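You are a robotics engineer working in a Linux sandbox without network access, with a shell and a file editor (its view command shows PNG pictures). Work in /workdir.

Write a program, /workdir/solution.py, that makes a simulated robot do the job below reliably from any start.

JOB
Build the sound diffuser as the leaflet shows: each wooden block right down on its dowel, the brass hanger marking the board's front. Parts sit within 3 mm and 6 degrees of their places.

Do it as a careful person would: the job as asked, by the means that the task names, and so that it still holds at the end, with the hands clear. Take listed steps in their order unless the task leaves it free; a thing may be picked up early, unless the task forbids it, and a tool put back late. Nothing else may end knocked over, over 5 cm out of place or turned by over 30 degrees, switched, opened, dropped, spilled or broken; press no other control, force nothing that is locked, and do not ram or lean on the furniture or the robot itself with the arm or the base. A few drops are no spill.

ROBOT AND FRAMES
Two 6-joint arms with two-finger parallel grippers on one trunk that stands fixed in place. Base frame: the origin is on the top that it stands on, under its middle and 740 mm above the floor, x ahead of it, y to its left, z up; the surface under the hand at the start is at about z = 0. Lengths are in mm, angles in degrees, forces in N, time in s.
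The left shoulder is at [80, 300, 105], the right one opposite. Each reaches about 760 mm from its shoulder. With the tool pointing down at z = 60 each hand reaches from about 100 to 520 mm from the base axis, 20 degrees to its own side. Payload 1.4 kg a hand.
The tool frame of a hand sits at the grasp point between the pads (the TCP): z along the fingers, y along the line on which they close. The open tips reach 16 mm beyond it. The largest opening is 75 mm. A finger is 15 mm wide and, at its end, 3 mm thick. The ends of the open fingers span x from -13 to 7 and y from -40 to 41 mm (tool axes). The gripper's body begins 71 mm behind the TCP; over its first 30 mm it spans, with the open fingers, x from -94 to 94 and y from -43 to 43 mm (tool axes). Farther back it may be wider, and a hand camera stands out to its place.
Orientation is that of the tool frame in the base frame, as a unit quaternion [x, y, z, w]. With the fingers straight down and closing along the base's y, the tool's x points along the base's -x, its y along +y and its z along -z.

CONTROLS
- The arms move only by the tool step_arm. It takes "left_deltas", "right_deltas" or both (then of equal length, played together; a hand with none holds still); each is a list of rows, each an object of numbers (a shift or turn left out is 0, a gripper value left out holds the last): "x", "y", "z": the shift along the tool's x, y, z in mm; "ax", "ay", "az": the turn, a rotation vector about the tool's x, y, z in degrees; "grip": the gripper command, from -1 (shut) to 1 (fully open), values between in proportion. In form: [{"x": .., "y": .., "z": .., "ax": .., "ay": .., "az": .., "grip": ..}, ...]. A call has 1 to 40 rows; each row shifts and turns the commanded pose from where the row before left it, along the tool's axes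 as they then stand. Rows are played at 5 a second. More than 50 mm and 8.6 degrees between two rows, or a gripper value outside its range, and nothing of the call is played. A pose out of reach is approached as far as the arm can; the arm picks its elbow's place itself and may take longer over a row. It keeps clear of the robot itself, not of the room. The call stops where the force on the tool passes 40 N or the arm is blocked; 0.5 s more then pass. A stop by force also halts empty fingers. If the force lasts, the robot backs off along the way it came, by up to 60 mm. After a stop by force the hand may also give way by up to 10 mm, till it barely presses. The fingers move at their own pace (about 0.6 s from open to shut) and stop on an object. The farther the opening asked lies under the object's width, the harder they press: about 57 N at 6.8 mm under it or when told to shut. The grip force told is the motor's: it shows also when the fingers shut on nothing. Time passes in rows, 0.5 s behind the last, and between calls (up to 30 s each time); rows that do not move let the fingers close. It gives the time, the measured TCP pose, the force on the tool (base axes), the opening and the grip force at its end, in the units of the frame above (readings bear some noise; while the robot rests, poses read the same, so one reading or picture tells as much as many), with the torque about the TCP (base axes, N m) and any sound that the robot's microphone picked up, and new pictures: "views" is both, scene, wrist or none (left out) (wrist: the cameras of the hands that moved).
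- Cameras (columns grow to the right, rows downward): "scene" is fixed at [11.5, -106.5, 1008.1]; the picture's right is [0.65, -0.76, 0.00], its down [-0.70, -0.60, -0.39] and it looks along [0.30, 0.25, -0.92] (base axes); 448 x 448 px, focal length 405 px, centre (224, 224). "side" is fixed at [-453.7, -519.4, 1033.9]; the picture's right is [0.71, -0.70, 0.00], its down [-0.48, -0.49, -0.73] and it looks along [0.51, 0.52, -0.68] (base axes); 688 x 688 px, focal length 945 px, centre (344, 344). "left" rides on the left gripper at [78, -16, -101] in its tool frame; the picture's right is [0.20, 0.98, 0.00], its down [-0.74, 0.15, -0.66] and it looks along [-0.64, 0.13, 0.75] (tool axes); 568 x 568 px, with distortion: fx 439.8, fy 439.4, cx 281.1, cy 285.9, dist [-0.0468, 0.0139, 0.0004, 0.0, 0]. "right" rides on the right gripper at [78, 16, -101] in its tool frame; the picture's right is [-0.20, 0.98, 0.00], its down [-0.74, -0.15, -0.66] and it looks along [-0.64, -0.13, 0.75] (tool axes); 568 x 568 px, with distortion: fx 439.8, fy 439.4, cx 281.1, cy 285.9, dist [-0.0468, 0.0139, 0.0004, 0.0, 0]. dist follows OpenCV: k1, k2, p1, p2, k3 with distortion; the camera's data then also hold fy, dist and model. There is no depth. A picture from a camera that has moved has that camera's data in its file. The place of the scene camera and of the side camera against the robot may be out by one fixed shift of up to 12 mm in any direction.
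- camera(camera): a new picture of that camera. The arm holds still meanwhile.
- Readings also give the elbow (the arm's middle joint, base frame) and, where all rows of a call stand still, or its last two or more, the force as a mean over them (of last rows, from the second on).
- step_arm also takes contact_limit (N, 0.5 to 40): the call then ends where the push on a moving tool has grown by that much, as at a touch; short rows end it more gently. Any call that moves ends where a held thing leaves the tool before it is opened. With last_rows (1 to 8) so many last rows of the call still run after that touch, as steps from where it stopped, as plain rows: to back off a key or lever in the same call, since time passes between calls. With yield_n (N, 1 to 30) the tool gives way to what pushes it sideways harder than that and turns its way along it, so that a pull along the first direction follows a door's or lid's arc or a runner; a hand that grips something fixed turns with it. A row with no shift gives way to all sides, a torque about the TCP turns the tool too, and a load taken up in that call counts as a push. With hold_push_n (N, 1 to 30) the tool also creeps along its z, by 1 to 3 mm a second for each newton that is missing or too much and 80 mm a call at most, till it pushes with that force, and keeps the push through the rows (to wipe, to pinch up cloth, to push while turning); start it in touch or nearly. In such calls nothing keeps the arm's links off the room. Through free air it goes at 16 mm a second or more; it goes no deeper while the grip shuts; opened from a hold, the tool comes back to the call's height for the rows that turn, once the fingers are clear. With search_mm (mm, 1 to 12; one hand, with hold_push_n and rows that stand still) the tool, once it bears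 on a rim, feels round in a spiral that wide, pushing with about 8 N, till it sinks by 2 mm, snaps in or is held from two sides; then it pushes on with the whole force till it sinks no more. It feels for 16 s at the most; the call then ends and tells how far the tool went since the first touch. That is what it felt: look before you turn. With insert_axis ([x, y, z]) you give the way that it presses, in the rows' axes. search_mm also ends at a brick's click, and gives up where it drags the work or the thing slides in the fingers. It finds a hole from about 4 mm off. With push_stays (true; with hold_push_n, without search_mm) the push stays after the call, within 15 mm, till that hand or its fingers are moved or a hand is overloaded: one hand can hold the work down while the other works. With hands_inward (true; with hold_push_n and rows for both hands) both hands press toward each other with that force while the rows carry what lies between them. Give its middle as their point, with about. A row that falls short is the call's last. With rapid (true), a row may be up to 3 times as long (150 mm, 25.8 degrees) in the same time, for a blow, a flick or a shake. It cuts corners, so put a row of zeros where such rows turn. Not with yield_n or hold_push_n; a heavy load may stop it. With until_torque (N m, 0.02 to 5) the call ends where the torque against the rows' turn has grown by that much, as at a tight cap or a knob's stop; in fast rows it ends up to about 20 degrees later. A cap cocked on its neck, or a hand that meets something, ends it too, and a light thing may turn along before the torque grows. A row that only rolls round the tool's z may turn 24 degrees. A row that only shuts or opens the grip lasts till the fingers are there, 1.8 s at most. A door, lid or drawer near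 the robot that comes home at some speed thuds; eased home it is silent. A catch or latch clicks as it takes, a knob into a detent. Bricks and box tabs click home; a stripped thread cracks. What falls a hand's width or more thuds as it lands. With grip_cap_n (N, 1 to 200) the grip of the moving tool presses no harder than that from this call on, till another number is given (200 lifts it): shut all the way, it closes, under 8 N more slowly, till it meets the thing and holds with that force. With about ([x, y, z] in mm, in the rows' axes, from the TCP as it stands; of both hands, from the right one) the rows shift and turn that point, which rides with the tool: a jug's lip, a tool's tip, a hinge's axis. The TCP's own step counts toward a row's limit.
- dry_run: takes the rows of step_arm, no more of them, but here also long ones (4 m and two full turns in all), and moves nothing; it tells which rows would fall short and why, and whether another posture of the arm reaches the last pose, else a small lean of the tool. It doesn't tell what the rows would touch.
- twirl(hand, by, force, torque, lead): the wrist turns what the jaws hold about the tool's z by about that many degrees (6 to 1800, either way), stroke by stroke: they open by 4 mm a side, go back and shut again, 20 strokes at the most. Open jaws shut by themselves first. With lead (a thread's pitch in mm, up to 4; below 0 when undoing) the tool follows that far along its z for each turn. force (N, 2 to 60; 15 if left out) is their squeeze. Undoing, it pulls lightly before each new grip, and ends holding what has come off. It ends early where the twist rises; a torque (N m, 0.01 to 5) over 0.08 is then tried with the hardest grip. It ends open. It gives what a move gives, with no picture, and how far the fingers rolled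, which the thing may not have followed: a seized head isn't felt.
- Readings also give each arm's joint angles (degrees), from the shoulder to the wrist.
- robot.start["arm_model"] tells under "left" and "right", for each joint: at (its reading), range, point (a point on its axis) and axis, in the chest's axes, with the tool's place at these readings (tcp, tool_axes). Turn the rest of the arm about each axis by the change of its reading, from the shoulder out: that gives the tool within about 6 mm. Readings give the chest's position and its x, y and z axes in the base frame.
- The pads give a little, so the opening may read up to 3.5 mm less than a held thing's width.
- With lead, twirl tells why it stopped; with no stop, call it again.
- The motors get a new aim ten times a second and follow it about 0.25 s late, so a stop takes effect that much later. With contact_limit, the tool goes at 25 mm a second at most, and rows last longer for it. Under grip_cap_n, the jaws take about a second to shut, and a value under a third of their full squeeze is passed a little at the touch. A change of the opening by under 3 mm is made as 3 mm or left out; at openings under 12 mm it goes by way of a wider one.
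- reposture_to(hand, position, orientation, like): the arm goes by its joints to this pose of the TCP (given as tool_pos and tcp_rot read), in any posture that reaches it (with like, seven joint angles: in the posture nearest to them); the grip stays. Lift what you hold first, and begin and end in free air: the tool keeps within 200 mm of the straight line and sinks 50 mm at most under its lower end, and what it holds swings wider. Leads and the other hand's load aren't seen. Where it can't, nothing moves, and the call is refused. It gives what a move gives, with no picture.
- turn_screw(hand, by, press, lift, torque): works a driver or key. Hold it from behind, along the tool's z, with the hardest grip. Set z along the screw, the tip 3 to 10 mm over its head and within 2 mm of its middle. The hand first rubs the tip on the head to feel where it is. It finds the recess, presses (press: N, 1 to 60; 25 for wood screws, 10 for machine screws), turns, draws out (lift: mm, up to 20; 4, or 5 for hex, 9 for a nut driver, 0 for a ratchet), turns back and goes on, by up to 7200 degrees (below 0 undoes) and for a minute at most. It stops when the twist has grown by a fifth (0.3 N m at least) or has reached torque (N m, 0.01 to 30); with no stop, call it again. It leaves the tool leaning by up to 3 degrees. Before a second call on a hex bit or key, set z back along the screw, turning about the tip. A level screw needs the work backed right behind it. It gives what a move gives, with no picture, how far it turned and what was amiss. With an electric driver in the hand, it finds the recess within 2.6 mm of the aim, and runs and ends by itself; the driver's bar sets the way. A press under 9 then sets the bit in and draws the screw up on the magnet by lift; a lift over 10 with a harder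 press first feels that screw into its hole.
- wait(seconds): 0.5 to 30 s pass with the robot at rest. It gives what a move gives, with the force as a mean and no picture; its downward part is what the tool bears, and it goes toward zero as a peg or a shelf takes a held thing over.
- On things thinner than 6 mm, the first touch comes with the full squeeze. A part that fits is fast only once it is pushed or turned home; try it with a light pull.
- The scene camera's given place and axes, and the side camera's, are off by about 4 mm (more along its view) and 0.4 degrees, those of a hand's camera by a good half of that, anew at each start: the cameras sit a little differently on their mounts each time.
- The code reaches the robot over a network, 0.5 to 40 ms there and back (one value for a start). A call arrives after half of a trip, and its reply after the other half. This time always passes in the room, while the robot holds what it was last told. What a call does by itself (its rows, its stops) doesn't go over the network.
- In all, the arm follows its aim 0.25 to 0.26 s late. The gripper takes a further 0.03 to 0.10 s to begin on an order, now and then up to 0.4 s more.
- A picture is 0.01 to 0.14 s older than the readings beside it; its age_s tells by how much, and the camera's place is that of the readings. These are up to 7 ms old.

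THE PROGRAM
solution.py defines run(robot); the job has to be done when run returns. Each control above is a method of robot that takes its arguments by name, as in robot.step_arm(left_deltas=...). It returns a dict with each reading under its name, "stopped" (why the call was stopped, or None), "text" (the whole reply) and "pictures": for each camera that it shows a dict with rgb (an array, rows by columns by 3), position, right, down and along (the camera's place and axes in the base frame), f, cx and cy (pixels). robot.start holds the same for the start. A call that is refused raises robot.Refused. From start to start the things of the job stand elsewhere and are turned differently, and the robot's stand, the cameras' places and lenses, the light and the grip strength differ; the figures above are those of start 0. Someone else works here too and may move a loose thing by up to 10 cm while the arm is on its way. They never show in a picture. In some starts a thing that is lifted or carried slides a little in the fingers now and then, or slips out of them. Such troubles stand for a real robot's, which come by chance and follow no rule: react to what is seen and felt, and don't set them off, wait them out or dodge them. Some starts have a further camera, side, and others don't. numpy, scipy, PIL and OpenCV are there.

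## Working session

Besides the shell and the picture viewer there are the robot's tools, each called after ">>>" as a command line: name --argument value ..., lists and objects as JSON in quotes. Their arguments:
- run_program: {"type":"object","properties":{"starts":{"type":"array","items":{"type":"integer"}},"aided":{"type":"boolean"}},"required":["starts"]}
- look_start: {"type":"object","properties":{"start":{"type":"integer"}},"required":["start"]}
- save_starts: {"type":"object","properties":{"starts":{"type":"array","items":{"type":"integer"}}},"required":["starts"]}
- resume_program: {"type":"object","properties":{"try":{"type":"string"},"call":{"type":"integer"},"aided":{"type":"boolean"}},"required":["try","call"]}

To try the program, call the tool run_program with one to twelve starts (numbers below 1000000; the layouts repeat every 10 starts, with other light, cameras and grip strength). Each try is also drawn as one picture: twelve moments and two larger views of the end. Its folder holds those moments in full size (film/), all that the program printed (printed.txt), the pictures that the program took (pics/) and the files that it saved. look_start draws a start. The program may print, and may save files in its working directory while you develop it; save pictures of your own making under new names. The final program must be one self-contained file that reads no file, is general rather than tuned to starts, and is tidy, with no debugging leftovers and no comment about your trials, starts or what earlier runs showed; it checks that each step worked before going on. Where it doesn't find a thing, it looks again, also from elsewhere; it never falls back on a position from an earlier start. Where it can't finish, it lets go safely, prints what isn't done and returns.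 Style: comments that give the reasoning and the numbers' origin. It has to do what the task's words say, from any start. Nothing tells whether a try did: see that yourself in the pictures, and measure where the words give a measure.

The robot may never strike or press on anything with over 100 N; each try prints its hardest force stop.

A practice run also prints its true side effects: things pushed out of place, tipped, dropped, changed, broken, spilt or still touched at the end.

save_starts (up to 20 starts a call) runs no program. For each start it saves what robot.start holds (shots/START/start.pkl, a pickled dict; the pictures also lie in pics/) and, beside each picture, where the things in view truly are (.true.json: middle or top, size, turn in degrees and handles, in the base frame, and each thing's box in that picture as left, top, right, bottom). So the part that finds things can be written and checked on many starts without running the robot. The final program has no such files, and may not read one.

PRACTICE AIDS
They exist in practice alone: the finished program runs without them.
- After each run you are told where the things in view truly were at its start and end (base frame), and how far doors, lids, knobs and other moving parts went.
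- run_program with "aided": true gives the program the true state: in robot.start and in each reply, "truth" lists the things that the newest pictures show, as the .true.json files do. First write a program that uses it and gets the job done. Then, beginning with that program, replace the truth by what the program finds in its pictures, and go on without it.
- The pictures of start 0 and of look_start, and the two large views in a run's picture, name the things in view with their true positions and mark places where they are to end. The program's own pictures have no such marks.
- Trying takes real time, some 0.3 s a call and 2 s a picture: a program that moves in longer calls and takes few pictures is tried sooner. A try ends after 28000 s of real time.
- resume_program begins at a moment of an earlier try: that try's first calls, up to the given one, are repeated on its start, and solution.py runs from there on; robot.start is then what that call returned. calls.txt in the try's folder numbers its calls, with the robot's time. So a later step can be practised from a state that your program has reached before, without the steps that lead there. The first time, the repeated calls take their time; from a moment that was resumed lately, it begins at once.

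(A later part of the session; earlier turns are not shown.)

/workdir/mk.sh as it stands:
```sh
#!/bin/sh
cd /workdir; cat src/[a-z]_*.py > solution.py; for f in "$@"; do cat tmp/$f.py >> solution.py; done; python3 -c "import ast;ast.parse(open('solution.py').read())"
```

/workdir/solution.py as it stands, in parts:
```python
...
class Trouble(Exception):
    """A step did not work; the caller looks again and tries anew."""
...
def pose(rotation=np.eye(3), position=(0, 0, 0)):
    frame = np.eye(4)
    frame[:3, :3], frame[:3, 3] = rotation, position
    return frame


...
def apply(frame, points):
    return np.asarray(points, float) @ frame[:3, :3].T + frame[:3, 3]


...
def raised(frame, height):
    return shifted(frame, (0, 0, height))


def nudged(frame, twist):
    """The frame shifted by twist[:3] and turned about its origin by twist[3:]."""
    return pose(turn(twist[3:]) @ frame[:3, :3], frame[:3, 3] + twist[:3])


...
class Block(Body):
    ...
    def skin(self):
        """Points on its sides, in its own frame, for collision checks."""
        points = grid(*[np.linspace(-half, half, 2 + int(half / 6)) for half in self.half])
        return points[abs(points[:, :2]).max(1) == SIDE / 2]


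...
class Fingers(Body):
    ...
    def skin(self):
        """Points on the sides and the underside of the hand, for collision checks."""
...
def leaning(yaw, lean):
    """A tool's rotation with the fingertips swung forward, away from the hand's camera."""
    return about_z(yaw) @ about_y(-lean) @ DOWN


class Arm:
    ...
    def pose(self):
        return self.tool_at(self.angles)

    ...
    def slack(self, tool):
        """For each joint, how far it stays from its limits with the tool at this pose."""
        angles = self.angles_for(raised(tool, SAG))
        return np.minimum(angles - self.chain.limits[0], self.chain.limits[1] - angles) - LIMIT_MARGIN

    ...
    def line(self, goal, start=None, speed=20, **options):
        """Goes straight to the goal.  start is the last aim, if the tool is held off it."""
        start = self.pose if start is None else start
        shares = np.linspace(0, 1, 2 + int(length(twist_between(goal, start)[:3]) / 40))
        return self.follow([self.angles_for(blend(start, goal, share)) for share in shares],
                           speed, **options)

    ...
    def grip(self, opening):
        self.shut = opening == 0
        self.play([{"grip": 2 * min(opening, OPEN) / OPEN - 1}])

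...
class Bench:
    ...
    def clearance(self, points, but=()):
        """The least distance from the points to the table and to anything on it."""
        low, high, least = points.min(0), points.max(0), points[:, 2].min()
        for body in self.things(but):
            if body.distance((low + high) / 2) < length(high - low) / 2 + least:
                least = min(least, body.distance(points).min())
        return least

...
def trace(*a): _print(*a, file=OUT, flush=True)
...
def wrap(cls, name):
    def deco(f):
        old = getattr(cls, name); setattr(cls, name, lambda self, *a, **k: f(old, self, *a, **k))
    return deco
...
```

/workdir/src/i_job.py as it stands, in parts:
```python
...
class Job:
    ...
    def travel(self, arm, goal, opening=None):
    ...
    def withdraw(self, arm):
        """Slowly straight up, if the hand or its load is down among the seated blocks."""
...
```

```bash
cd /workdir && pgrep -af 't3[0-9].py'; cat > tmp/drop.py <<'EOF'

# ======== development scenario: the program itself lets blocks fall, to practise the recovery ========
_rng = {}
@wrap(Job, 'pick')
def _(old, self, arm, grasp, source):
    old(self, arm, grasp, source)
    if not _rng: _rng.update(r=np.random.default_rng(int(self.robot.start['pictures']['scene']['rgb'].sum()) + SEED), n=0, done=set())
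    r = _rng['r']; block = arm.load
    if _rng['n'] >= MOST_DROPS or block.colour in _rng['done'] or source.frame[2, 2] < .9 or r.random() > CHANCE: return
    _rng['n'] += 1; _rng['done'].add(block.colour); kind = r.choice(KINDS); self.withdraw(arm); bench = self.bench
    if kind == 'table':
        tool = raised(arm.pose, r.uniform(25, 60)); arm.line(tool)
        for _ in range(20):
            goal = nudged(tool, np.r_[0, 0, 0, tool[:3, 1] * np.radians(r.choice([-1, 1]) * r.uniform(28, 45))])
            if arm.slack(goal).min() > 0 and bench.clearance(apply(goal, arm.skin())) > 5: arm.line(goal); break
    else:
        for _ in range(50):
            goal = pose(leaning(r.uniform(-80, 20) * arm.sign, r.uniform(-10, 30)), bench.board.pose[:3, 3] + [*r.uniform(-70, 70, 2), 40])
            while bench.clearance(apply(goal, arm.skin())) < 18: goal = raised(goal, 3)
            if arm.slack(goal).min() > 0: self.travel(arm, goal); break
    trace('DROP', kind, block.colour, (arm.pose @ arm.grasp)[:3, 3]); arm.load = None; arm.grip(55); self.robot.wait(seconds=1)
    raise Trouble('dropped for practice: ' + kind + ' ' + block.colour)
EOF
cat > tmp/drop1.py <<'EOF'
SEED, MOST_DROPS, CHANCE, KINDS = 0, 4, 0.6, ['table', 'table', 'board']
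EOF
./mk.sh dev drop1 drop && python3 -m pyflakes solution.py 2>/dev/null | head; sed -n '/def put_aside/,/set_down(arm, stop/p' src/i_job.py
```

```text
    def put_aside(self, arm):
        """Puts the held block on the table, standing if it can, so that it can be taken anew."""
        spots, self.planner.least_room = self.bench.free_spots(), 2
        block, grasp = arm.load, inverse(arm.grasp)
        ways = ((0, [0], 0), (0, range(0, 180, 45), TILT[block.colour]), (90, range(0, 360, 45), TILT[block.colour]))
        stop = first(self.planner.best_stop(arm, grasp, on_spot(block, spot, *way))
                     for way in ways for spot in spots)
        if not stop:
            raise Trouble("there is no room to put the block down")
        self.set_down(arm, stop.frame)
```

>>> run_program --starts '[0,1,2,3,4,5,6,7,8,9,24,30]' --aided true

```text
start 0: the program ran to its end; ended at 73 s after 36 calls; force stops 0; side effects: none; picture: runs/010_start0/film.png
truly, at the start (base frame, mm): diffuser board middle [327.0, 102.0, 16.0], turned -92.0 degrees; white diffuser block middle [221.0, 234.0, 13.0], turned -77.0 degrees; white diffuser block middle [321.0, -105.0, 13.0], turned -80.0 degrees; white diffuser block middle [146.0, 224.0, 13.0], turned -73.0 degrees; red diffuser block middle [159.0, -12.0, 24.0], turned -94.0 degrees; white diffuser block middle [315.0, 224.0, 13.0], turned -93.0 degrees; red diffuser block middle [312.0, -30.0, 24.0], turned -108.0 degrees; blue diffuser block middle [299.0, 285.0, 34.0], turned -76.0 degrees; red diffuser block middle [181.0, -68.0, 24.0], turned -93.0 degrees; blue diffuser block middle [385.0, 221.0, 34.0], turned -90.0 degrees; black diffuser block middle [376.0, -47.0, 45.0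], turned -111.0 degrees; blue diffuser block middle [412.0, 322.0, 34.0], turned -63.0 degrees; black diffuser block middle [387.0, -121.0, 45.0], turned -110.0 degrees; blue diffuser block middle [448.0, 246.0, 34.0], turned -81.0 degrees; black diffuser block middle [455.0, -70.0, 45.0], turned -78.0 degrees; orange knob middle [415.0, 410.0, 9.0], turned -180.0 degrees
truly, at the end (base frame, mm): diffuser board middle [327.0, 102.0, 16.0], turned -92.0 degrees; white diffuser block middle [319.0, 84.0, 31.0], turned 178.0 degrees; white diffuser block middle [321.0, -105.0, 13.0], turned -80.0 degrees; white diffuser block middle [146.0, 224.0, 13.0], turned -73.0 degrees; red diffuser block middle [159.0, -12.0, 24.0], turned -94.0 degrees; white diffuser block middle [315.0, 224.0, 13.0], turned -93.0 degrees; red diffuser block middle [312.0, -30.0, 24.0], turned -108.0 degrees; blue diffuser block middle [299.0, 285.0, 34.0], turned -76.0 degrees; red diffuser block middle [181.0, -68.0, 24.0], turned -93.0 degrees; blue diffuser block middle [385.0, 221.0, 34.0], turned -90.0 degrees; black diffuser block middle [376.0, -47.0, 45.0], turned -111.0 degrees; blue diffuser block middle [412.0, 322.0, 34.0], turned -63.0 degrees; black diffuser block middle [387.0, -121.0, 45.0], turned -110.0 degrees; blue diffuser block middle [448.0, 246.0, 34.0], turned -81.0 degrees; black diffuser block middle [455.0, -70.0, 45.0], turned -78.0 degrees; white piano key middle [304.0, 422.0, 8.0], turned -89.0 degrees
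#36 Not done: blocks still to be placed: 3 white, 3 red, 4 blue, 3 black
#36 Traceback (most recent call last):
  File "solution.py", line 2054, in run
    try: _run(Spy(robot))
         ~~~~^^^^^^^^^^^^
  File "solution.py", line 1968, in run
    job.build()
    ~~~~~~~~~^^
  File "solution.py", line 1932, in build
    if self.step(troubles > 0):
       ~~~~~~~~~^^^^^^^^^^^^^^
  File "solution.py", line 1921, in step
    self.pick(move.arm, move.grasp, move.source)
    ~~~~~~~~~^^^^^^^^^^^^^^^^^^^^^^^^^^^^^^^^^^^
  File "solution.py", line 2002, in <lambda>
    old = getattr(cls, name); setattr(cls, name, lambda self, *a, **k: f(old, self, *a, **k))
                                                                       ~^^^^^^^^^^^^^^^^^^^^
  File "solution.py", line 2063, in _
    old(self, arm, grasp, source)
    ~~~^^^^^^^^^^^^^^^^^^^^^^^^^^
  File "solution.py", line 1803, in pick
    bench.check(bench.overview("scene"))
    ~~~~~~~~~~~^^^^^^^^^^^^^^^^^^^^^^^^^
  File "solution.py", line 2002, in <lambda>
    old = getattr(cls, name); setattr(cls, name, lambda self, *a, **k: f(old, self, *a, **k))
                                                                       ~^^^^^^^^^^^^^^^^^^^^
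  File "solution.py", line 2027, in _
    state(self, 'check'); FITS.clear(); was = list(self.blocks); old(self, view)
                                                                 ~~~^^^^^^^^^^^^
  File "solution.py", line 1308, in check
    groups = [[self.board, *self.seated()]] * self.board_found + [[each] for each in self.loose()]
             ~~~~~~~~~~~~~~~~~~~~~~~~~~~~~~~^~~~~~~~~~~~~~~~~~
TypeError: can't multiply sequence by non-int of type 'numpy.bool'

start 1: the program ran to its end; ended at 79 s after 38 calls; force stops 0; side effects: none; picture: runs/010_start1/film.png
truly, at the start (base frame, mm): diffuser board middle [368.0, 74.0, 16.0], turned -96.0 degrees; white diffuser block middle [222.0, 121.0, 13.0], turned -65.0 degrees; white diffuser block middle [138.0, 47.0, 13.0], turned -126.0 degrees; white diffuser block middle [184.0, 249.0, 13.0], turned -100.0 degrees; red diffuser block middle [167.0, -32.0, 24.0], turned -110.0 degrees; white diffuser block middle [275.0, 210.0, 13.0], turned -65.0 degrees; red diffuser block middle [332.0, -57.0, 24.0], turned -94.0 degrees; blue diffuser block middle [320.0, 290.0, 34.0], turned -78.0 degrees; red diffuser block middle [262.0, -119.0, 24.0], turned -64.0 degrees; blue diffuser block middle [378.0, 226.0, 34.0], turned -106.0 degrees; black diffuser block middle [400.0, -63.0, 45.0], turned -95.0 degrees; blue diffuser block middle [447.0, 287.0, 34.0], turned -112.0 degrees; black diffuser block middle [385.0, -124.0, 45.0], turned -79.0 degrees; blue diffuser block middle [455.0, 221.0, 34.0], turned -92.0 degrees; black diffuser block middle [456.0, -105.0, 45.0], turned -91.0 degrees; orange knob middle [415.0, 410.0, 9.0], turned -180.0 degrees
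truly, at the end (base frame, mm): diffuser board middle [368.0, 74.0, 16.0], turned -96.0 degrees; white diffuser block middle [222.0, 121.0, 13.0], turned -65.0 degrees; white diffuser block middle [138.0, 47.0, 13.0], turned -126.0 degrees; white diffuser block middle [184.0, 249.0, 13.0], turned -100.0 degrees; red diffuser block middle [167.0, -32.0, 24.0], turned -110.0 degrees; white diffuser block middle [327.0, 97.0, 31.0], turned -6.0 degrees; red diffuser block middle [332.0, -57.0, 24.0], turned -94.0 degrees; blue diffuser block middle [320.0, 290.0, 34.0], turned -78.0 degrees; red diffuser block middle [262.0, -119.0, 24.0], turned -64.0 degrees; blue diffuser block middle [378.0, 226.0, 34.0], turned -106.0 degrees; black diffuser block middle [400.0, -63.0, 45.0], turned -95.0 degrees; blue diffuser block middle [447.0, 287.0, 34.0], turned -112.0 degrees; black diffuser block middle [385.0, -124.0, 45.0], turned -79.0 degrees; blue diffuser block middle [455.0, 221.0, 34.0], turned -92.0 degrees; black diffuser block middle [456.0, -105.0, 45.0], turned -91.0 degrees; white piano key middle [304.0, 422.0, 8.0], turned -89.0 degrees
#38 Not done: blocks still to be placed: 3 white, 3 red, 4 blue, 3 black
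#38 Traceback (most recent call last):
  File "solution.py", line 2054, in run
    try: _run(Spy(robot))
         ~~~~^^^^^^^^^^^^
  File "solution.py", line 1968, in run
    job.build()
    ~~~~~~~~~^^
  File "solution.py", line 1932, in build
    if self.step(troubles > 0):
       ~~~~~~~~~^^^^^^^^^^^^^^
  File "solution.py", line 1921, in step
    self.pick(move.arm, move.grasp, move.source)
    ~~~~~~~~~^^^^^^^^^^^^^^^^^^^^^^^^^^^^^^^^^^^
  File "solution.py", line 2002, in <lambda>
    old = getattr(cls, name); setattr(cls, name, lambda self, *a, **k: f(old, self, *a, **k))
                                                                       ~^^^^^^^^^^^^^^^^^^^^
  File "solution.py", line 2063, in _
    old(self, arm, grasp, source)
    ~~~^^^^^^^^^^^^^^^^^^^^^^^^^^
  File "solution.py", line 1803, in pick
    bench.check(bench.overview("scene"))
    ~~~~~~~~~~~^^^^^^^^^^^^^^^^^^^^^^^^^
  File "solution.py", line 2002, in <lambda>
    old = getattr(cls, name); setattr(cls, name, lambda self, *a, **k: f(old, self, *a, **k))
                                                                       ~^^^^^^^^^^^^^^^^^^^^
  File "solution.py", line 2027, in _
    state(self, 'check'); FITS.clear(); was = list(self.blocks); old(self, view)
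                                                                 ~~~^^^^^^^^^^^^
  File "solution.py", line 1308, in check
    groups = [[self.board, *self.seated()]] * self.board_found + [[each] for each in self.loose()]
             ~~~~~~~~~~~~~~~~~~~~~~~~~~~~~~~^~~~~~~~~~~~~~~~~~
TypeError: can't multiply sequence by non-int of type 'numpy.bool'

start 2: the program ran to its end; ended at 83 s after 35 calls; force stops 0; side effects: none; picture: runs/010_start2/film.png
truly, at the start (base frame, mm): diffuser board middle [376.0, 98.0, 16.0], turned -95.0 degrees; white diffuser block middle [260.0, 233.0, 13.0], turned -91.0 degrees; white diffuser block middle [160.0, 62.0, 13.0], turned -158.0 degrees; white diffuser block middle [178.0, 196.0, 13.0], turned -52.0 degrees; red diffuser block middle [153.0, -9.0, 24.0], turned -90.0 degrees; white diffuser block middle [315.0, 221.0, 13.0], turned -87.0 degrees; red diffuser block middle [320.0, -36.0, 24.0], turned -104.0 degrees; blue diffuser block middle [331.0, 274.0, 34.0], turned -99.0 degrees; red diffuser block middle [297.0, -120.0, 24.0], turned -67.0 degrees; blue diffuser block middle [396.0, 236.0, 34.0], turned -97.0 degrees; black diffuser block middle [375.0, -66.0, 45.0], turned -87.0 degrees; blue diffuser block middle [441.0, 320.0, 34.0], turned -124.0 degrees; black diffuser block middle [385.0, -163.0, 45.0], turned -113.0 degrees; blue diffuser block middle [460.0, 238.0, 34.0], turned -87.0 degrees; black diffuser block middle [437.0, -102.0, 45.0], turned -104.0 degrees; orange knob middle [415.0, 410.0, 9.0], turned -180.0 degrees
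truly, at the end (base frame, mm): diffuser board middle [376.0, 98.0, 16.0], turned -95.0 degrees; white diffuser block middle [260.0, 233.0, 13.0], turned -91.0 degrees; white diffuser block middle [160.0, 62.0, 13.0], turned -158.0 degrees; white diffuser block middle [335.0, 119.0, 31.0], turned 85.0 degrees; red diffuser block middle [153.0, -9.0, 24.0], turned -90.0 degrees; white diffuser block middle [315.0, 221.0, 13.0], turned -87.0 degrees; red diffuser block middle [320.0, -36.0, 24.0], turned -104.0 degrees; blue diffuser block middle [331.0, 274.0, 34.0], turned -99.0 degrees; red diffuser block middle [297.0, -120.0, 24.0], turned -67.0 degrees; blue diffuser block middle [396.0, 236.0, 34.0], turned -97.0 degrees; black diffuser block middle [375.0, -66.0, 45.0], turned -87.0 degrees; blue diffuser block middle [441.0, 320.0, 34.0], turned -124.0 degrees; black diffuser block middle [385.0, -163.0, 45.0], turned -113.0 degrees; blue diffuser block middle [460.0, 238.0, 34.0], turned -87.0 degrees; black diffuser block middle [437.0, -102.0, 45.0], turned -104.0 degrees; white piano key middle [307.0, 371.0, 8.0], turned -91.0 degrees
#35 Not done: blocks still to be placed: 3 white, 3 red, 4 blue, 3 black
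#35 Traceback (most recent call last):
  File "solution.py", line 2054, in run
    try: _run(Spy(robot))
         ~~~~^^^^^^^^^^^^
  File "solution.py", line 1968, in run
    job.build()
    ~~~~~~~~~^^
  File "solution.py", line 1932, in build
    if self.step(troubles > 0):
       ~~~~~~~~~^^^^^^^^^^^^^^
  File "solution.py", line 1921, in step
    self.pick(move.arm, move.grasp, move.source)
    ~~~~~~~~~^^^^^^^^^^^^^^^^^^^^^^^^^^^^^^^^^^^
  File "solution.py", line 2002, in <lambda>
    old = getattr(cls, name); setattr(cls, name, lambda self, *a, **k: f(old, self, *a, **k))
                                                                       ~^^^^^^^^^^^^^^^^^^^^
  File "solution.py", line 2063, in _
    old(self, arm, grasp, source)
    ~~~^^^^^^^^^^^^^^^^^^^^^^^^^^
  File "solution.py", line 1803, in pick
    bench.check(bench.overview("scene"))
    ~~~~~~~~~~~^^^^^^^^^^^^^^^^^^^^^^^^^
  File "solution.py", line 2002, in <lambda>
    old = getattr(cls, name); setattr(cls, name, lambda self, *a, **k: f(old, self, *a, **k))
                                                                       ~^^^^^^^^^^^^^^^^^^^^
  File "solution.py", line 2027, in _
    state(self, 'check'); FITS.clear(); was = list(self.blocks); old(self, view)
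                                                                 ~~~^^^^^^^^^^^^
  File "solution.py", line 1308, in check
    groups = [[self.board, *self.seated()]] * self.board_found + [[each] for each in self.loose()]
             ~~~~~~~~~~~~~~~~~~~~~~~~~~~~~~~^~~~~~~~~~~~~~~~~~
TypeError: can't multiply sequence by non-int of type 'numpy.bool'

start 3: the program ran to its end; ended at 83 s after 37 calls; force stops 0; side effects: none; picture: runs/010_start3/film.png
truly, at the start (base frame, mm): diffuser board middle [311.0, 87.0, 16.0], turned -93.0 degrees; white diffuser block middle [207.0, 224.0, 13.0], turned -88.0 degrees; white diffuser block middle [160.0, -4.0, 13.0], turned -110.0 degrees; white diffuser block middle [114.0, 155.0, 13.0], turned -128.0 degrees; red diffuser block middle [161.0, -72.0, 24.0], turned -74.0 degrees; white diffuser block middle [265.0, 232.0, 13.0], turned -79.0 degrees; red diffuser block middle [303.0, -53.0, 24.0], turned -97.0 degrees; blue diffuser block middle [328.0, 313.0, 34.0], turned -98.0 degrees; red diffuser block middle [311.0, -162.0, 24.0], turned -99.0 degrees; blue diffuser block middle [388.0, 211.0, 34.0], turned -99.0 degrees; black diffuser block middle [380.0, -37.0, 45.0], turned -97.0 degrees; blue diffuser block middle [428.0, 306.0, 34.0], turned -67.0 degrees; black diffuser block middle [384.0, -151.0, 45.0], turned -86.0 degrees; blue diffuser block middle [443.0, 211.0, 34.0], turned -86.0 degrees; black diffuser block middle [458.0, 20.0, 45.0], turned -100.0 degrees; orange knob middle [415.0, 410.0, 9.0], turned -180.0 degrees
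truly, at the end (base frame, mm): diffuser board middle [311.0, 87.0, 16.0], turned -93.0 degrees; white diffuser block middle [207.0, 224.0, 13.0], turned -88.0 degrees; white diffuser block middle [160.0, -4.0, 13.0], turned -110.0 degrees; white diffuser block middle [268.0, 108.0, 31.0], turned -3.0 degrees; red diffuser block middle [161.0, -72.0, 24.0], turned -74.0 degrees; white diffuser block middle [265.0, 232.0, 13.0], turned -79.0 degrees; red diffuser block middle [303.0, -53.0, 24.0], turned -97.0 degrees; blue diffuser block middle [328.0, 313.0, 34.0], turned -98.0 degrees; red diffuser block middle [311.0, -162.0, 24.0], turned -99.0 degrees; blue diffuser block middle [388.0, 211.0, 34.0], turned -99.0 degrees; black diffuser block middle [380.0, -37.0, 45.0], turned -97.0 degrees; blue diffuser block middle [428.0, 306.0, 34.0], turned -67.0 degrees; black diffuser block middle [384.0, -151.0, 45.0], turned -86.0 degrees; blue diffuser block middle [443.0, 211.0, 34.0], turned -86.0 degrees; black diffuser block middle [458.0, 20.0, 45.0], turned -100.0 degrees; white piano key middle [304.0, 422.0, 8.0], turned -89.0 degrees
#37 Not done: blocks still to be placed: 3 white, 3 red, 4 blue, 3 black
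#37 Traceback (most recent call last):
  File "solution.py", line 2054, in run
    try: _run(Spy(robot))
         ~~~~^^^^^^^^^^^^
  File "solution.py", line 1968, in run
    job.build()
    ~~~~~~~~~^^
  File "solution.py", line 1932, in build
    if self.step(troubles > 0):
       ~~~~~~~~~^^^^^^^^^^^^^^
  File "solution.py", line 1921, in step
    self.pick(move.arm, move.grasp, move.source)
    ~~~~~~~~~^^^^^^^^^^^^^^^^^^^^^^^^^^^^^^^^^^^
  File "solution.py", line 2002, in <lambda>
    old = getattr(cls, name); setattr(cls, name, lambda self, *a, **k: f(old, self, *a, **k))
                                                                       ~^^^^^^^^^^^^^^^^^^^^
  File "solution.py", line 2063, in _
    old(self, arm, grasp, source)
    ~~~^^^^^^^^^^^^^^^^^^^^^^^^^^
  File "solution.py", line 1803, in pick
    bench.check(bench.overview("scene"))
    ~~~~~~~~~~~^^^^^^^^^^^^^^^^^^^^^^^^^
  File "solution.py", line 2002, in <lambda>
    old = getattr(cls, name); setattr(cls, name, lambda self, *a, **k: f(old, self, *a, **k))
                                                                       ~^^^^^^^^^^^^^^^^^^^^
  File "solution.py", line 2027, in _
    state(self, 'check'); FITS.clear(); was = list(self.blocks); old(self, view)
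                                                                 ~~~^^^^^^^^^^^^
  File "solution.py", line 1308, in check
    groups = [[self.board, *self.seated()]] * self.board_found + [[each] for each in self.loose()]
             ~~~~~~~~~~~~~~~~~~~~~~~~~~~~~~~^~~~~~~~~~~~~~~~~~
TypeError: can't multiply sequence by non-int of type 'numpy.bool'

start 4: the program ran to its end; ended at 58 s after 22 calls; force stops 0; side effects: none; picture: runs/010_start4/film.png
truly, at the start (base frame, mm): diffuser board middle [349.0, 94.0, 16.0], turned -89.0 degrees; white diffuser block middle [227.0, 212.0, 13.0], turned -83.0 degrees; white diffuser block middle [215.0, -39.0, 13.0], turned -90.0 degrees; white diffuser block middle [237.0, 306.0, 13.0], turned -77.0 degrees; red diffuser block middle [150.0, -73.0, 24.0], turned -95.0 degrees; white diffuser block middle [283.0, 222.0, 13.0], turned -81.0 degrees; red diffuser block middle [311.0, -51.0, 24.0], turned -85.0 degrees; blue diffuser block middle [314.0, 297.0, 34.0], turned -86.0 degrees; red diffuser block middle [272.0, -125.0, 24.0], turned -99.0 degrees; blue diffuser block middle [404.0, 227.0, 34.0], turned -90.0 degrees; black diffuser block middle [383.0, -54.0, 45.0], turned -70.0 degrees; blue diffuser block middle [418.0, 289.0, 34.0], turned -69.0 degrees; black diffuser block middle [395.0, -138.0, 45.0], turned -64.0 degrees; blue diffuser block middle [459.0, 231.0, 34.0], turned -89.0 degrees; black diffuser block middle [453.0, -31.0, 45.0], turned -125.0 degrees; orange knob middle [415.0, 410.0, 9.0], turned -180.0 degrees
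truly, at the end (base frame, mm): diffuser board middle [349.0, 94.0, 16.0], turned -89.0 degrees; white diffuser block middle [227.0, 212.0, 13.0], turned -83.0 degrees; white diffuser block middle [215.0, -39.0, 13.0], turned -90.0 degrees; white diffuser block middle [237.0, 306.0, 13.0], turned -77.0 degrees; red diffuser block middle [150.0, -73.0, 24.0], turned -95.0 degrees; white diffuser block middle [283.0, 222.0, 13.0], turned -81.0 degrees; red diffuser block middle [311.0, -51.0, 24.0], turned -85.0 degrees; blue diffuser block middle [314.0, 297.0, 34.0], turned -86.0 degrees; red diffuser block middle [272.0, -125.0, 24.0], turned -99.0 degrees; blue diffuser block middle [404.0, 227.0, 34.0], turned -90.0 degrees; black diffuser block middle [383.0, -54.0, 45.0], turned -70.0 degrees; blue diffuser block middle [418.0, 289.0, 34.0], turned -69.0 degrees; black diffuser block middle [395.0, -138.0, 45.0], turned -64.0 degrees; blue diffuser block middle [459.0, 231.0, 34.0], turned -89.0 degrees; black diffuser block middle [453.0, -31.0, 45.0], turned -125.0 degrees; white piano key middle [304.0, 422.0, 8.0], turned -89.0 degrees
#20 Looking again: something has been moved
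#22 Not done: blocks still to be placed: 4 white, 3 red, 4 blue, 3 black
#22 Traceback (most recent call last):
  File "solution.py", line 2054, in run
    try: _run(Spy(robot))
         ~~~~^^^^^^^^^^^^
  File "solution.py", line 1968, in run
    job.build()
    ~~~~~~~~~^^
  File "solution.py", line 1932, in build
    if self.step(troubles > 0):
       ~~~~~~~~~^^^^^^^^^^^^^^
  File "solution.py", line 1916, in step
    self.survey()
    ~~~~~~~~~~~^^
  File "solution.py", line 1775, in survey
    bench.check(scene)
    ~~~~~~~~~~~^^^^^^^
  File "solution.py", line 2002, in <lambda>
    old = getattr(cls, name); setattr(cls, name, lambda self, *a, **k: f(old, self, *a, **k))
                                                                       ~^^^^^^^^^^^^^^^^^^^^
  File "solution.py", line 2027, in _
    state(self, 'check'); FITS.clear(); was = list(self.blocks); old(self, view)
                                                                 ~~~^^^^^^^^^^^^
  File "solution.py", line 1308, in check
    groups = [[self.board, *self.seated()]] * self.board_found + [[each] for each in self.loose()]
             ~~~~~~~~~~~~~~~~~~~~~~~~~~~~~~~^~~~~~~~~~~~~~~~~~
TypeError: can't multiply sequence by non-int of type 'numpy.bool'

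start 5: the program ran to its end; ended at 62 s after 28 calls; force stops 0; side effects: none; picture: runs/010_start5/film.png
truly, at the start (base frame, mm): diffuser board middle [363.0, 38.0, 16.0], turned -90.0 degrees; white diffuser block middle [203.0, 132.0, 13.0], turned -123.0 degrees; white diffuser block middle [241.0, -108.0, 13.0], turned -94.0 degrees; white diffuser block middle [197.0, 225.0, 13.0], turned -64.0 degrees; red diffuser block middle [134.0, -48.0, 24.0], turned -57.0 degrees; white diffuser block middle [303.0, 178.0, 13.0], turned -91.0 degrees; red diffuser block middle [221.0, 8.0, 24.0], turned 31.0 degrees; blue diffuser block middle [300.0, 234.0, 34.0], turned -82.0 degrees; red diffuser block middle [320.0, -103.0, 24.0], turned -66.0 degrees; blue diffuser block middle [373.0, 170.0, 34.0], turned -88.0 degrees; black diffuser block middle [384.0, -98.0, 45.0], turned -78.0 degrees; blue diffuser block middle [408.0, 264.0, 34.0], turned -121.0 degrees; black diffuser block middle [381.0, -208.0, 45.0], turned -71.0 degrees; blue diffuser block middle [462.0, 204.0, 34.0], turned -87.0 degrees; black diffuser block middle [452.0, -138.0, 45.0], turned -84.0 degrees; orange knob middle [415.0, 360.0, 9.0], turned -180.0 degrees
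truly, at the end (base frame, mm): diffuser board middle [363.0, 38.0, 16.0], turned -90.0 degrees; white diffuser block middle [203.0, 132.0, 13.0], turned -123.0 degrees; white diffuser block middle [239.0, -80.0, 13.0], turned -90.0 degrees; white diffuser block middle [197.0, 225.0, 13.0], turned -64.0 degrees; red diffuser block middle [134.0, -48.0, 24.0], turned -57.0 degrees; white diffuser block middle [303.0, 178.0, 13.0], turned -91.0 degrees; red diffuser block middle [221.0, 8.0, 24.0], turned 31.0 degrees; blue diffuser block middle [300.0, 234.0, 34.0], turned -82.0 degrees; red diffuser block middle [320.0, -103.0, 24.0], turned -66.0 degrees; blue diffuser block middle [373.0, 170.0, 34.0], turned -88.0 degrees; black diffuser block middle [384.0, -98.0, 45.0], turned -78.0 degrees; blue diffuser block middle [408.0, 264.0, 34.0], turned -121.0 degrees; black diffuser block middle [381.0, -208.0, 45.0], turned -71.0 degrees; blue diffuser block middle [462.0, 204.0, 34.0], turned -87.0 degrees; black diffuser block middle [452.0, -138.0, 45.0], turned -84.0 degrees; white piano key middle [309.0, 423.0, 8.0], turned -90.0 degrees
#26 Looking again: dropped for practice: table white
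#28 Not done: blocks still to be placed: 4 white, 3 red, 4 blue, 3 black
#28 Traceback (most recent call last):
  File "solution.py", line 2054, in run
    try: _run(Spy(robot))
         ~~~~^^^^^^^^^^^^
  File "solution.py", line 1968, in run
    job.build()
    ~~~~~~~~~^^
  File "solution.py", line 1932, in build
    if self.step(troubles > 0):
       ~~~~~~~~~^^^^^^^^^^^^^^
  File "solution.py", line 1916, in step
    self.survey()
    ~~~~~~~~~~~^^
  File "solution.py", line 1775, in survey
    bench.check(scene)
    ~~~~~~~~~~~^^^^^^^
  File "solution.py", line 2002, in <lambda>
    old = getattr(cls, name); setattr(cls, name, lambda self, *a, **k: f(old, self, *a, **k))
                                                                       ~^^^^^^^^^^^^^^^^^^^^
  File "solution.py", line 2027, in _
    state(self, 'check'); FITS.clear(); was = list(self.blocks); old(self, view)
                                                                 ~~~^^^^^^^^^^^^
  File "solution.py", line 1308, in check
    groups = [[self.board, *self.seated()]] * self.board_found + [[each] for each in self.loose()]
             ~~~~~~~~~~~~~~~~~~~~~~~~~~~~~~~^~~~~~~~~~~~~~~~~~
TypeError: can't multiply sequence by non-int of type 'numpy.bool'

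start 6: the program ran to its end; ended at 59 s after 28 calls; force stops 0; side effects: none; picture: runs/010_start6/film.png
truly, at the start (base frame, mm): diffuser board middle [288.0, 48.0, 16.0], turned -86.0 degrees; white diffuser block middle [140.0, 154.0, 13.0], turned -79.0 degrees; white diffuser block middle [129.0, -23.0, 13.0], turned -113.0 degrees; white diffuser block middle [192.0, 237.0, 13.0], turned -92.0 degrees; red diffuser block middle [96.0, -83.0, 24.0], turned -83.0 degrees; white diffuser block middle [207.0, 180.0, 13.0], turned -114.0 degrees; red diffuser block middle [252.0, -105.0, 24.0], turned -67.0 degrees; blue diffuser block middle [279.0, 250.0, 34.0], turned -71.0 degrees; red diffuser block middle [344.0, -160.0, 24.0], turned -93.0 degrees; blue diffuser block middle [329.0, 187.0, 34.0], turned -93.0 degrees; black diffuser block middle [343.0, -100.0, 45.0], turned -33.0 degrees; blue diffuser block middle [344.0, 271.0, 34.0], turned -105.0 degrees; black diffuser block middle [406.0, -168.0, 45.0], turned -79.0 degrees; blue diffuser block middle [426.0, 86.0, 34.0], turned -80.0 degrees; black diffuser block middle [412.0, -80.0, 45.0], turned -73.0 degrees; orange knob middle [365.0, 360.0, 9.0], turned -180.0 degrees
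truly, at the end (base frame, mm): diffuser board middle [288.0, 48.0, 16.0], turned -86.0 degrees; white diffuser block middle [140.0, 154.0, 13.0], turned -79.0 degrees; white diffuser block middle [150.0, 27.0, 18.0], turned -99.0 degrees; white diffuser block middle [192.0, 237.0, 13.0], turned -92.0 degrees; red diffuser block middle [96.0, -83.0, 24.0], turned -83.0 degrees; white diffuser block middle [207.0, 180.0, 13.0], turned -114.0 degrees; red diffuser block middle [252.0, -105.0, 24.0], turned -67.0 degrees; blue diffuser block middle [279.0, 250.0, 34.0], turned -71.0 degrees; red diffuser block middle [344.0, -160.0, 24.0], turned -93.0 degrees; blue diffuser block middle [329.0, 187.0, 34.0], turned -93.0 degrees; black diffuser block middle [343.0, -100.0, 45.0], turned -33.0 degrees; blue diffuser block middle [344.0, 271.0, 34.0], turned -105.0 degrees; black diffuser block middle [406.0, -168.0, 45.0], turned -79.0 degrees; blue diffuser block middle [426.0, 86.0, 34.0], turned -80.0 degrees; black diffuser block middle [412.0, -80.0, 45.0], turned -73.0 degrees; white piano key middle [259.0, 423.0, 8.0], turned -90.0 degrees
#26 Looking again: dropped for practice: table white
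#28 Not done: blocks still to be placed: 4 white, 3 red, 4 blue, 3 black
#28 Traceback (most recent call last):
  File "solution.py", line 2054, in run
    try: _run(Spy(robot))
         ~~~~^^^^^^^^^^^^
  File "solution.py", line 1968, in run
    job.build()
    ~~~~~~~~~^^
  File "solution.py", line 1932, in build
    if self.step(troubles > 0):
       ~~~~~~~~~^^^^^^^^^^^^^^
  File "solution.py", line 1916, in step
    self.survey()
    ~~~~~~~~~~~^^
  File "solution.py", line 1775, in survey
    bench.check(scene)
    ~~~~~~~~~~~^^^^^^^
  File "solution.py", line 2002, in <lambda>
    old = getattr(cls, name); setattr(cls, name, lambda self, *a, **k: f(old, self, *a, **k))
                                                                       ~^^^^^^^^^^^^^^^^^^^^
  File "solution.py", line 2027, in _
    state(self, 'check'); FITS.clear(); was = list(self.blocks); old(self, view)
                                                                 ~~~^^^^^^^^^^^^
  File "solution.py", line 1308, in check
    groups = [[self.board, *self.seated()]] * self.board_found + [[each] for each in self.loose()]
             ~~~~~~~~~~~~~~~~~~~~~~~~~~~~~~~^~~~~~~~~~~~~~~~~~
TypeError: can't multiply sequence by non-int of type 'numpy.bool'

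start 7: the program ran to its end; ended at 74 s after 29 calls; force stops 0; side effects: none; picture: runs/010_start7/film.png
truly, at the start (base frame, mm): diffuser board middle [379.0, 83.0, 16.0], turned -96.0 degrees; white diffuser block middle [210.0, 231.0, 13.0], turned -107.0 degrees; white diffuser block middle [312.0, -107.0, 13.0], turned -92.0 degrees; white diffuser block middle [157.0, 164.0, 13.0], turned -63.0 degrees; red diffuser block middle [126.0, -37.0, 24.0], turned -54.0 degrees; white diffuser block middle [234.0, 96.0, 13.0], turned -96.0 degrees; red diffuser block middle [311.0, -41.0, 24.0], turned -90.0 degrees; blue diffuser block middle [310.0, 313.0, 34.0], turned -85.0 degrees; red diffuser block middle [329.0, -166.0, 24.0], turned -127.0 degrees; blue diffuser block middle [369.0, 222.0, 34.0], turned -81.0 degrees; black diffuser block middle [383.0, -54.0, 45.0], turned -91.0 degrees; blue diffuser block middle [411.0, 306.0, 34.0], turned -88.0 degrees; black diffuser block middle [423.0, -145.0, 45.0], turned -74.0 degrees; blue diffuser block middle [479.0, 250.0, 34.0], turned -77.0 degrees; black diffuser block middle [466.0, -59.0, 45.0], turned -103.0 degrees; orange knob middle [415.0, 410.0, 9.0], turned -180.0 degrees
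truly, at the end (base frame, mm): diffuser board middle [379.0, 83.0, 16.0], turned -96.0 degrees; white diffuser block middle [210.0, 231.0, 13.0], turned -107.0 degrees; white diffuser block middle [312.0, -107.0, 13.0], turned -92.0 degrees; white diffuser block middle [180.0, 185.0, 13.0], turned -58.0 degrees; red diffuser block middle [126.0, -37.0, 24.0], turned -54.0 degrees; white diffuser block middle [234.0, 96.0, 13.0], turned -96.0 degrees; red diffuser block middle [311.0, -41.0, 24.0], turned -90.0 degrees; blue diffuser block middle [310.0, 313.0, 34.0], turned -85.0 degrees; red diffuser block middle [329.0, -166.0, 24.0], turned -127.0 degrees; blue diffuser block middle [369.0, 222.0, 34.0], turned -81.0 degrees; black diffuser block middle [383.0, -54.0, 45.0], turned -91.0 degrees; blue diffuser block middle [411.0, 306.0, 34.0], turned -88.0 degrees; black diffuser block middle [423.0, -145.0, 45.0], turned -74.0 degrees; blue diffuser block middle [479.0, 250.0, 34.0], turned -77.0 degrees; black diffuser block middle [466.0, -59.0, 45.0], turned -103.0 degrees; white piano key middle [304.0, 422.0, 8.0], turned -89.0 degrees
#27 Looking again: dropped for practice: table white
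#29 Not done: blocks still to be placed: 4 white, 3 red, 4 blue, 3 black
#29 Traceback (most recent call last):
  File "solution.py", line 2054, in run
    try: _run(Spy(robot))
         ~~~~^^^^^^^^^^^^
  File "solution.py", line 1968, in run
    job.build()
    ~~~~~~~~~^^
  File "solution.py", line 1932, in build
    if self.step(troubles > 0):
       ~~~~~~~~~^^^^^^^^^^^^^^
  File "solution.py", line 1916, in step
    self.survey()
    ~~~~~~~~~~~^^
  File "solution.py", line 1775, in survey
    bench.check(scene)
    ~~~~~~~~~~~^^^^^^^
  File "solution.py", line 2002, in <lambda>
    old = getattr(cls, name); setattr(cls, name, lambda self, *a, **k: f(old, self, *a, **k))
                                                                       ~^^^^^^^^^^^^^^^^^^^^
  File "solution.py", line 2027, in _
    state(self, 'check'); FITS.clear(); was = list(self.blocks); old(self, view)
                                                                 ~~~^^^^^^^^^^^^
  File "solution.py", line 1308, in check
    groups = [[self.board, *self.seated()]] * self.board_found + [[each] for each in self.loose()]
             ~~~~~~~~~~~~~~~~~~~~~~~~~~~~~~~^~~~~~~~~~~~~~~~~~
TypeError: can't multiply sequence by non-int of type 'numpy.bool'

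start 8: the program ran to its end; ended at 81 s after 36 calls; force stops 0; side effects: none; picture: runs/010_start8/film.png
truly, at the start (base frame, mm): diffuser board middle [296.0, 41.0, 16.0], turned -86.0 degrees; white diffuser block middle [200.0, 180.0, 13.0], turned -103.0 degrees; white diffuser block middle [249.0, -120.0, 13.0], turned -81.0 degrees; white diffuser block middle [265.0, 188.0, 13.0], turned -80.0 degrees; red diffuser block middle [126.0, -76.0, 24.0], turned -113.0 degrees; white diffuser block middle [371.0, 176.0, 13.0], turned 109.0 degrees; red diffuser block middle [319.0, -105.0, 24.0], turned -20.0 degrees; blue diffuser block middle [323.0, 236.0, 34.0], turned -104.0 degrees; red diffuser block middle [367.0, -184.0, 24.0], turned -58.0 degrees; blue diffuser block middle [464.0, 97.0, 34.0], turned -95.0 degrees; black diffuser block middle [389.0, -105.0, 45.0], turned -106.0 degrees; blue diffuser block middle [414.0, 247.0, 34.0], turned -97.0 degrees; black diffuser block middle [449.0, -163.0, 45.0], turned -115.0 degrees; blue diffuser block middle [438.0, 171.0, 34.0], turned 111.0 degrees; black diffuser block middle [488.0, -37.0, 45.0], turned -108.0 degrees; orange knob middle [415.0, 360.0, 9.0], turned -180.0 degrees
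truly, at the end (base frame, mm): diffuser board middle [296.0, 41.0, 16.0], turned -86.0 degrees; white diffuser block middle [291.0, 22.0, 31.0], turned 4.0 degrees; white diffuser block middle [249.0, -120.0, 13.0], turned -81.0 degrees; white diffuser block middle [265.0, 188.0, 13.0], turned -80.0 degrees; red diffuser block middle [126.0, -76.0, 24.0], turned -113.0 degrees; white diffuser block middle [371.0, 176.0, 13.0], turned 109.0 degrees; red diffuser block middle [319.0, -105.0, 24.0], turned -20.0 degrees; blue diffuser block middle [323.0, 236.0, 34.0], turned -104.0 degrees; red diffuser block middle [367.0, -184.0, 24.0], turned -58.0 degrees; blue diffuser block middle [464.0, 97.0, 34.0], turned -95.0 degrees; black diffuser block middle [389.0, -105.0, 45.0], turned -106.0 degrees; blue diffuser block middle [414.0, 247.0, 34.0], turned -97.0 degrees; black diffuser block middle [449.0, -163.0, 45.0], turned -115.0 degrees; blue diffuser block middle [438.0, 171.0, 34.0], turned 111.0 degrees; black diffuser block middle [488.0, -37.0, 45.0], turned -108.0 degrees; white piano key middle [304.0, 372.0, 8.0], turned -89.0 degrees
#36 Not done: blocks still to be placed: 3 white, 3 red, 4 blue, 3 black
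#36 Traceback (most recent call last):
  File "solution.py", line 2054, in run
    try: _run(Spy(robot))
         ~~~~^^^^^^^^^^^^
  File "solution.py", line 1968, in run
    job.build()
    ~~~~~~~~~^^
  File "solution.py", line 1932, in build
    if self.step(troubles > 0):
       ~~~~~~~~~^^^^^^^^^^^^^^
  File "solution.py", line 1921, in step
    self.pick(move.arm, move.grasp, move.source)
    ~~~~~~~~~^^^^^^^^^^^^^^^^^^^^^^^^^^^^^^^^^^^
  File "solution.py", line 2002, in <lambda>
    old = getattr(cls, name); setattr(cls, name, lambda self, *a, **k: f(old, self, *a, **k))
                                                                       ~^^^^^^^^^^^^^^^^^^^^
  File "solution.py", line 2063, in _
    old(self, arm, grasp, source)
    ~~~^^^^^^^^^^^^^^^^^^^^^^^^^^
  File "solution.py", line 1803, in pick
    bench.check(bench.overview("scene"))
    ~~~~~~~~~~~^^^^^^^^^^^^^^^^^^^^^^^^^
  File "solution.py", line 2002, in <lambda>
    old = getattr(cls, name); setattr(cls, name, lambda self, *a, **k: f(old, self, *a, **k))
                                                                       ~^^^^^^^^^^^^^^^^^^^^
  File "solution.py", line 2027, in _
    state(self, 'check'); FITS.clear(); was = list(self.blocks); old(self, view)
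                                                                 ~~~^^^^^^^^^^^^
  File "solution.py", line 1308, in check
    groups = [[self.board, *self.seated()]] * self.board_found + [[each] for each in self.loose()]
             ~~~~~~~~~~~~~~~~~~~~~~~~~~~~~~~^~~~~~~~~~~~~~~~~~
TypeError: can't multiply sequence by non-int of type 'numpy.bool'

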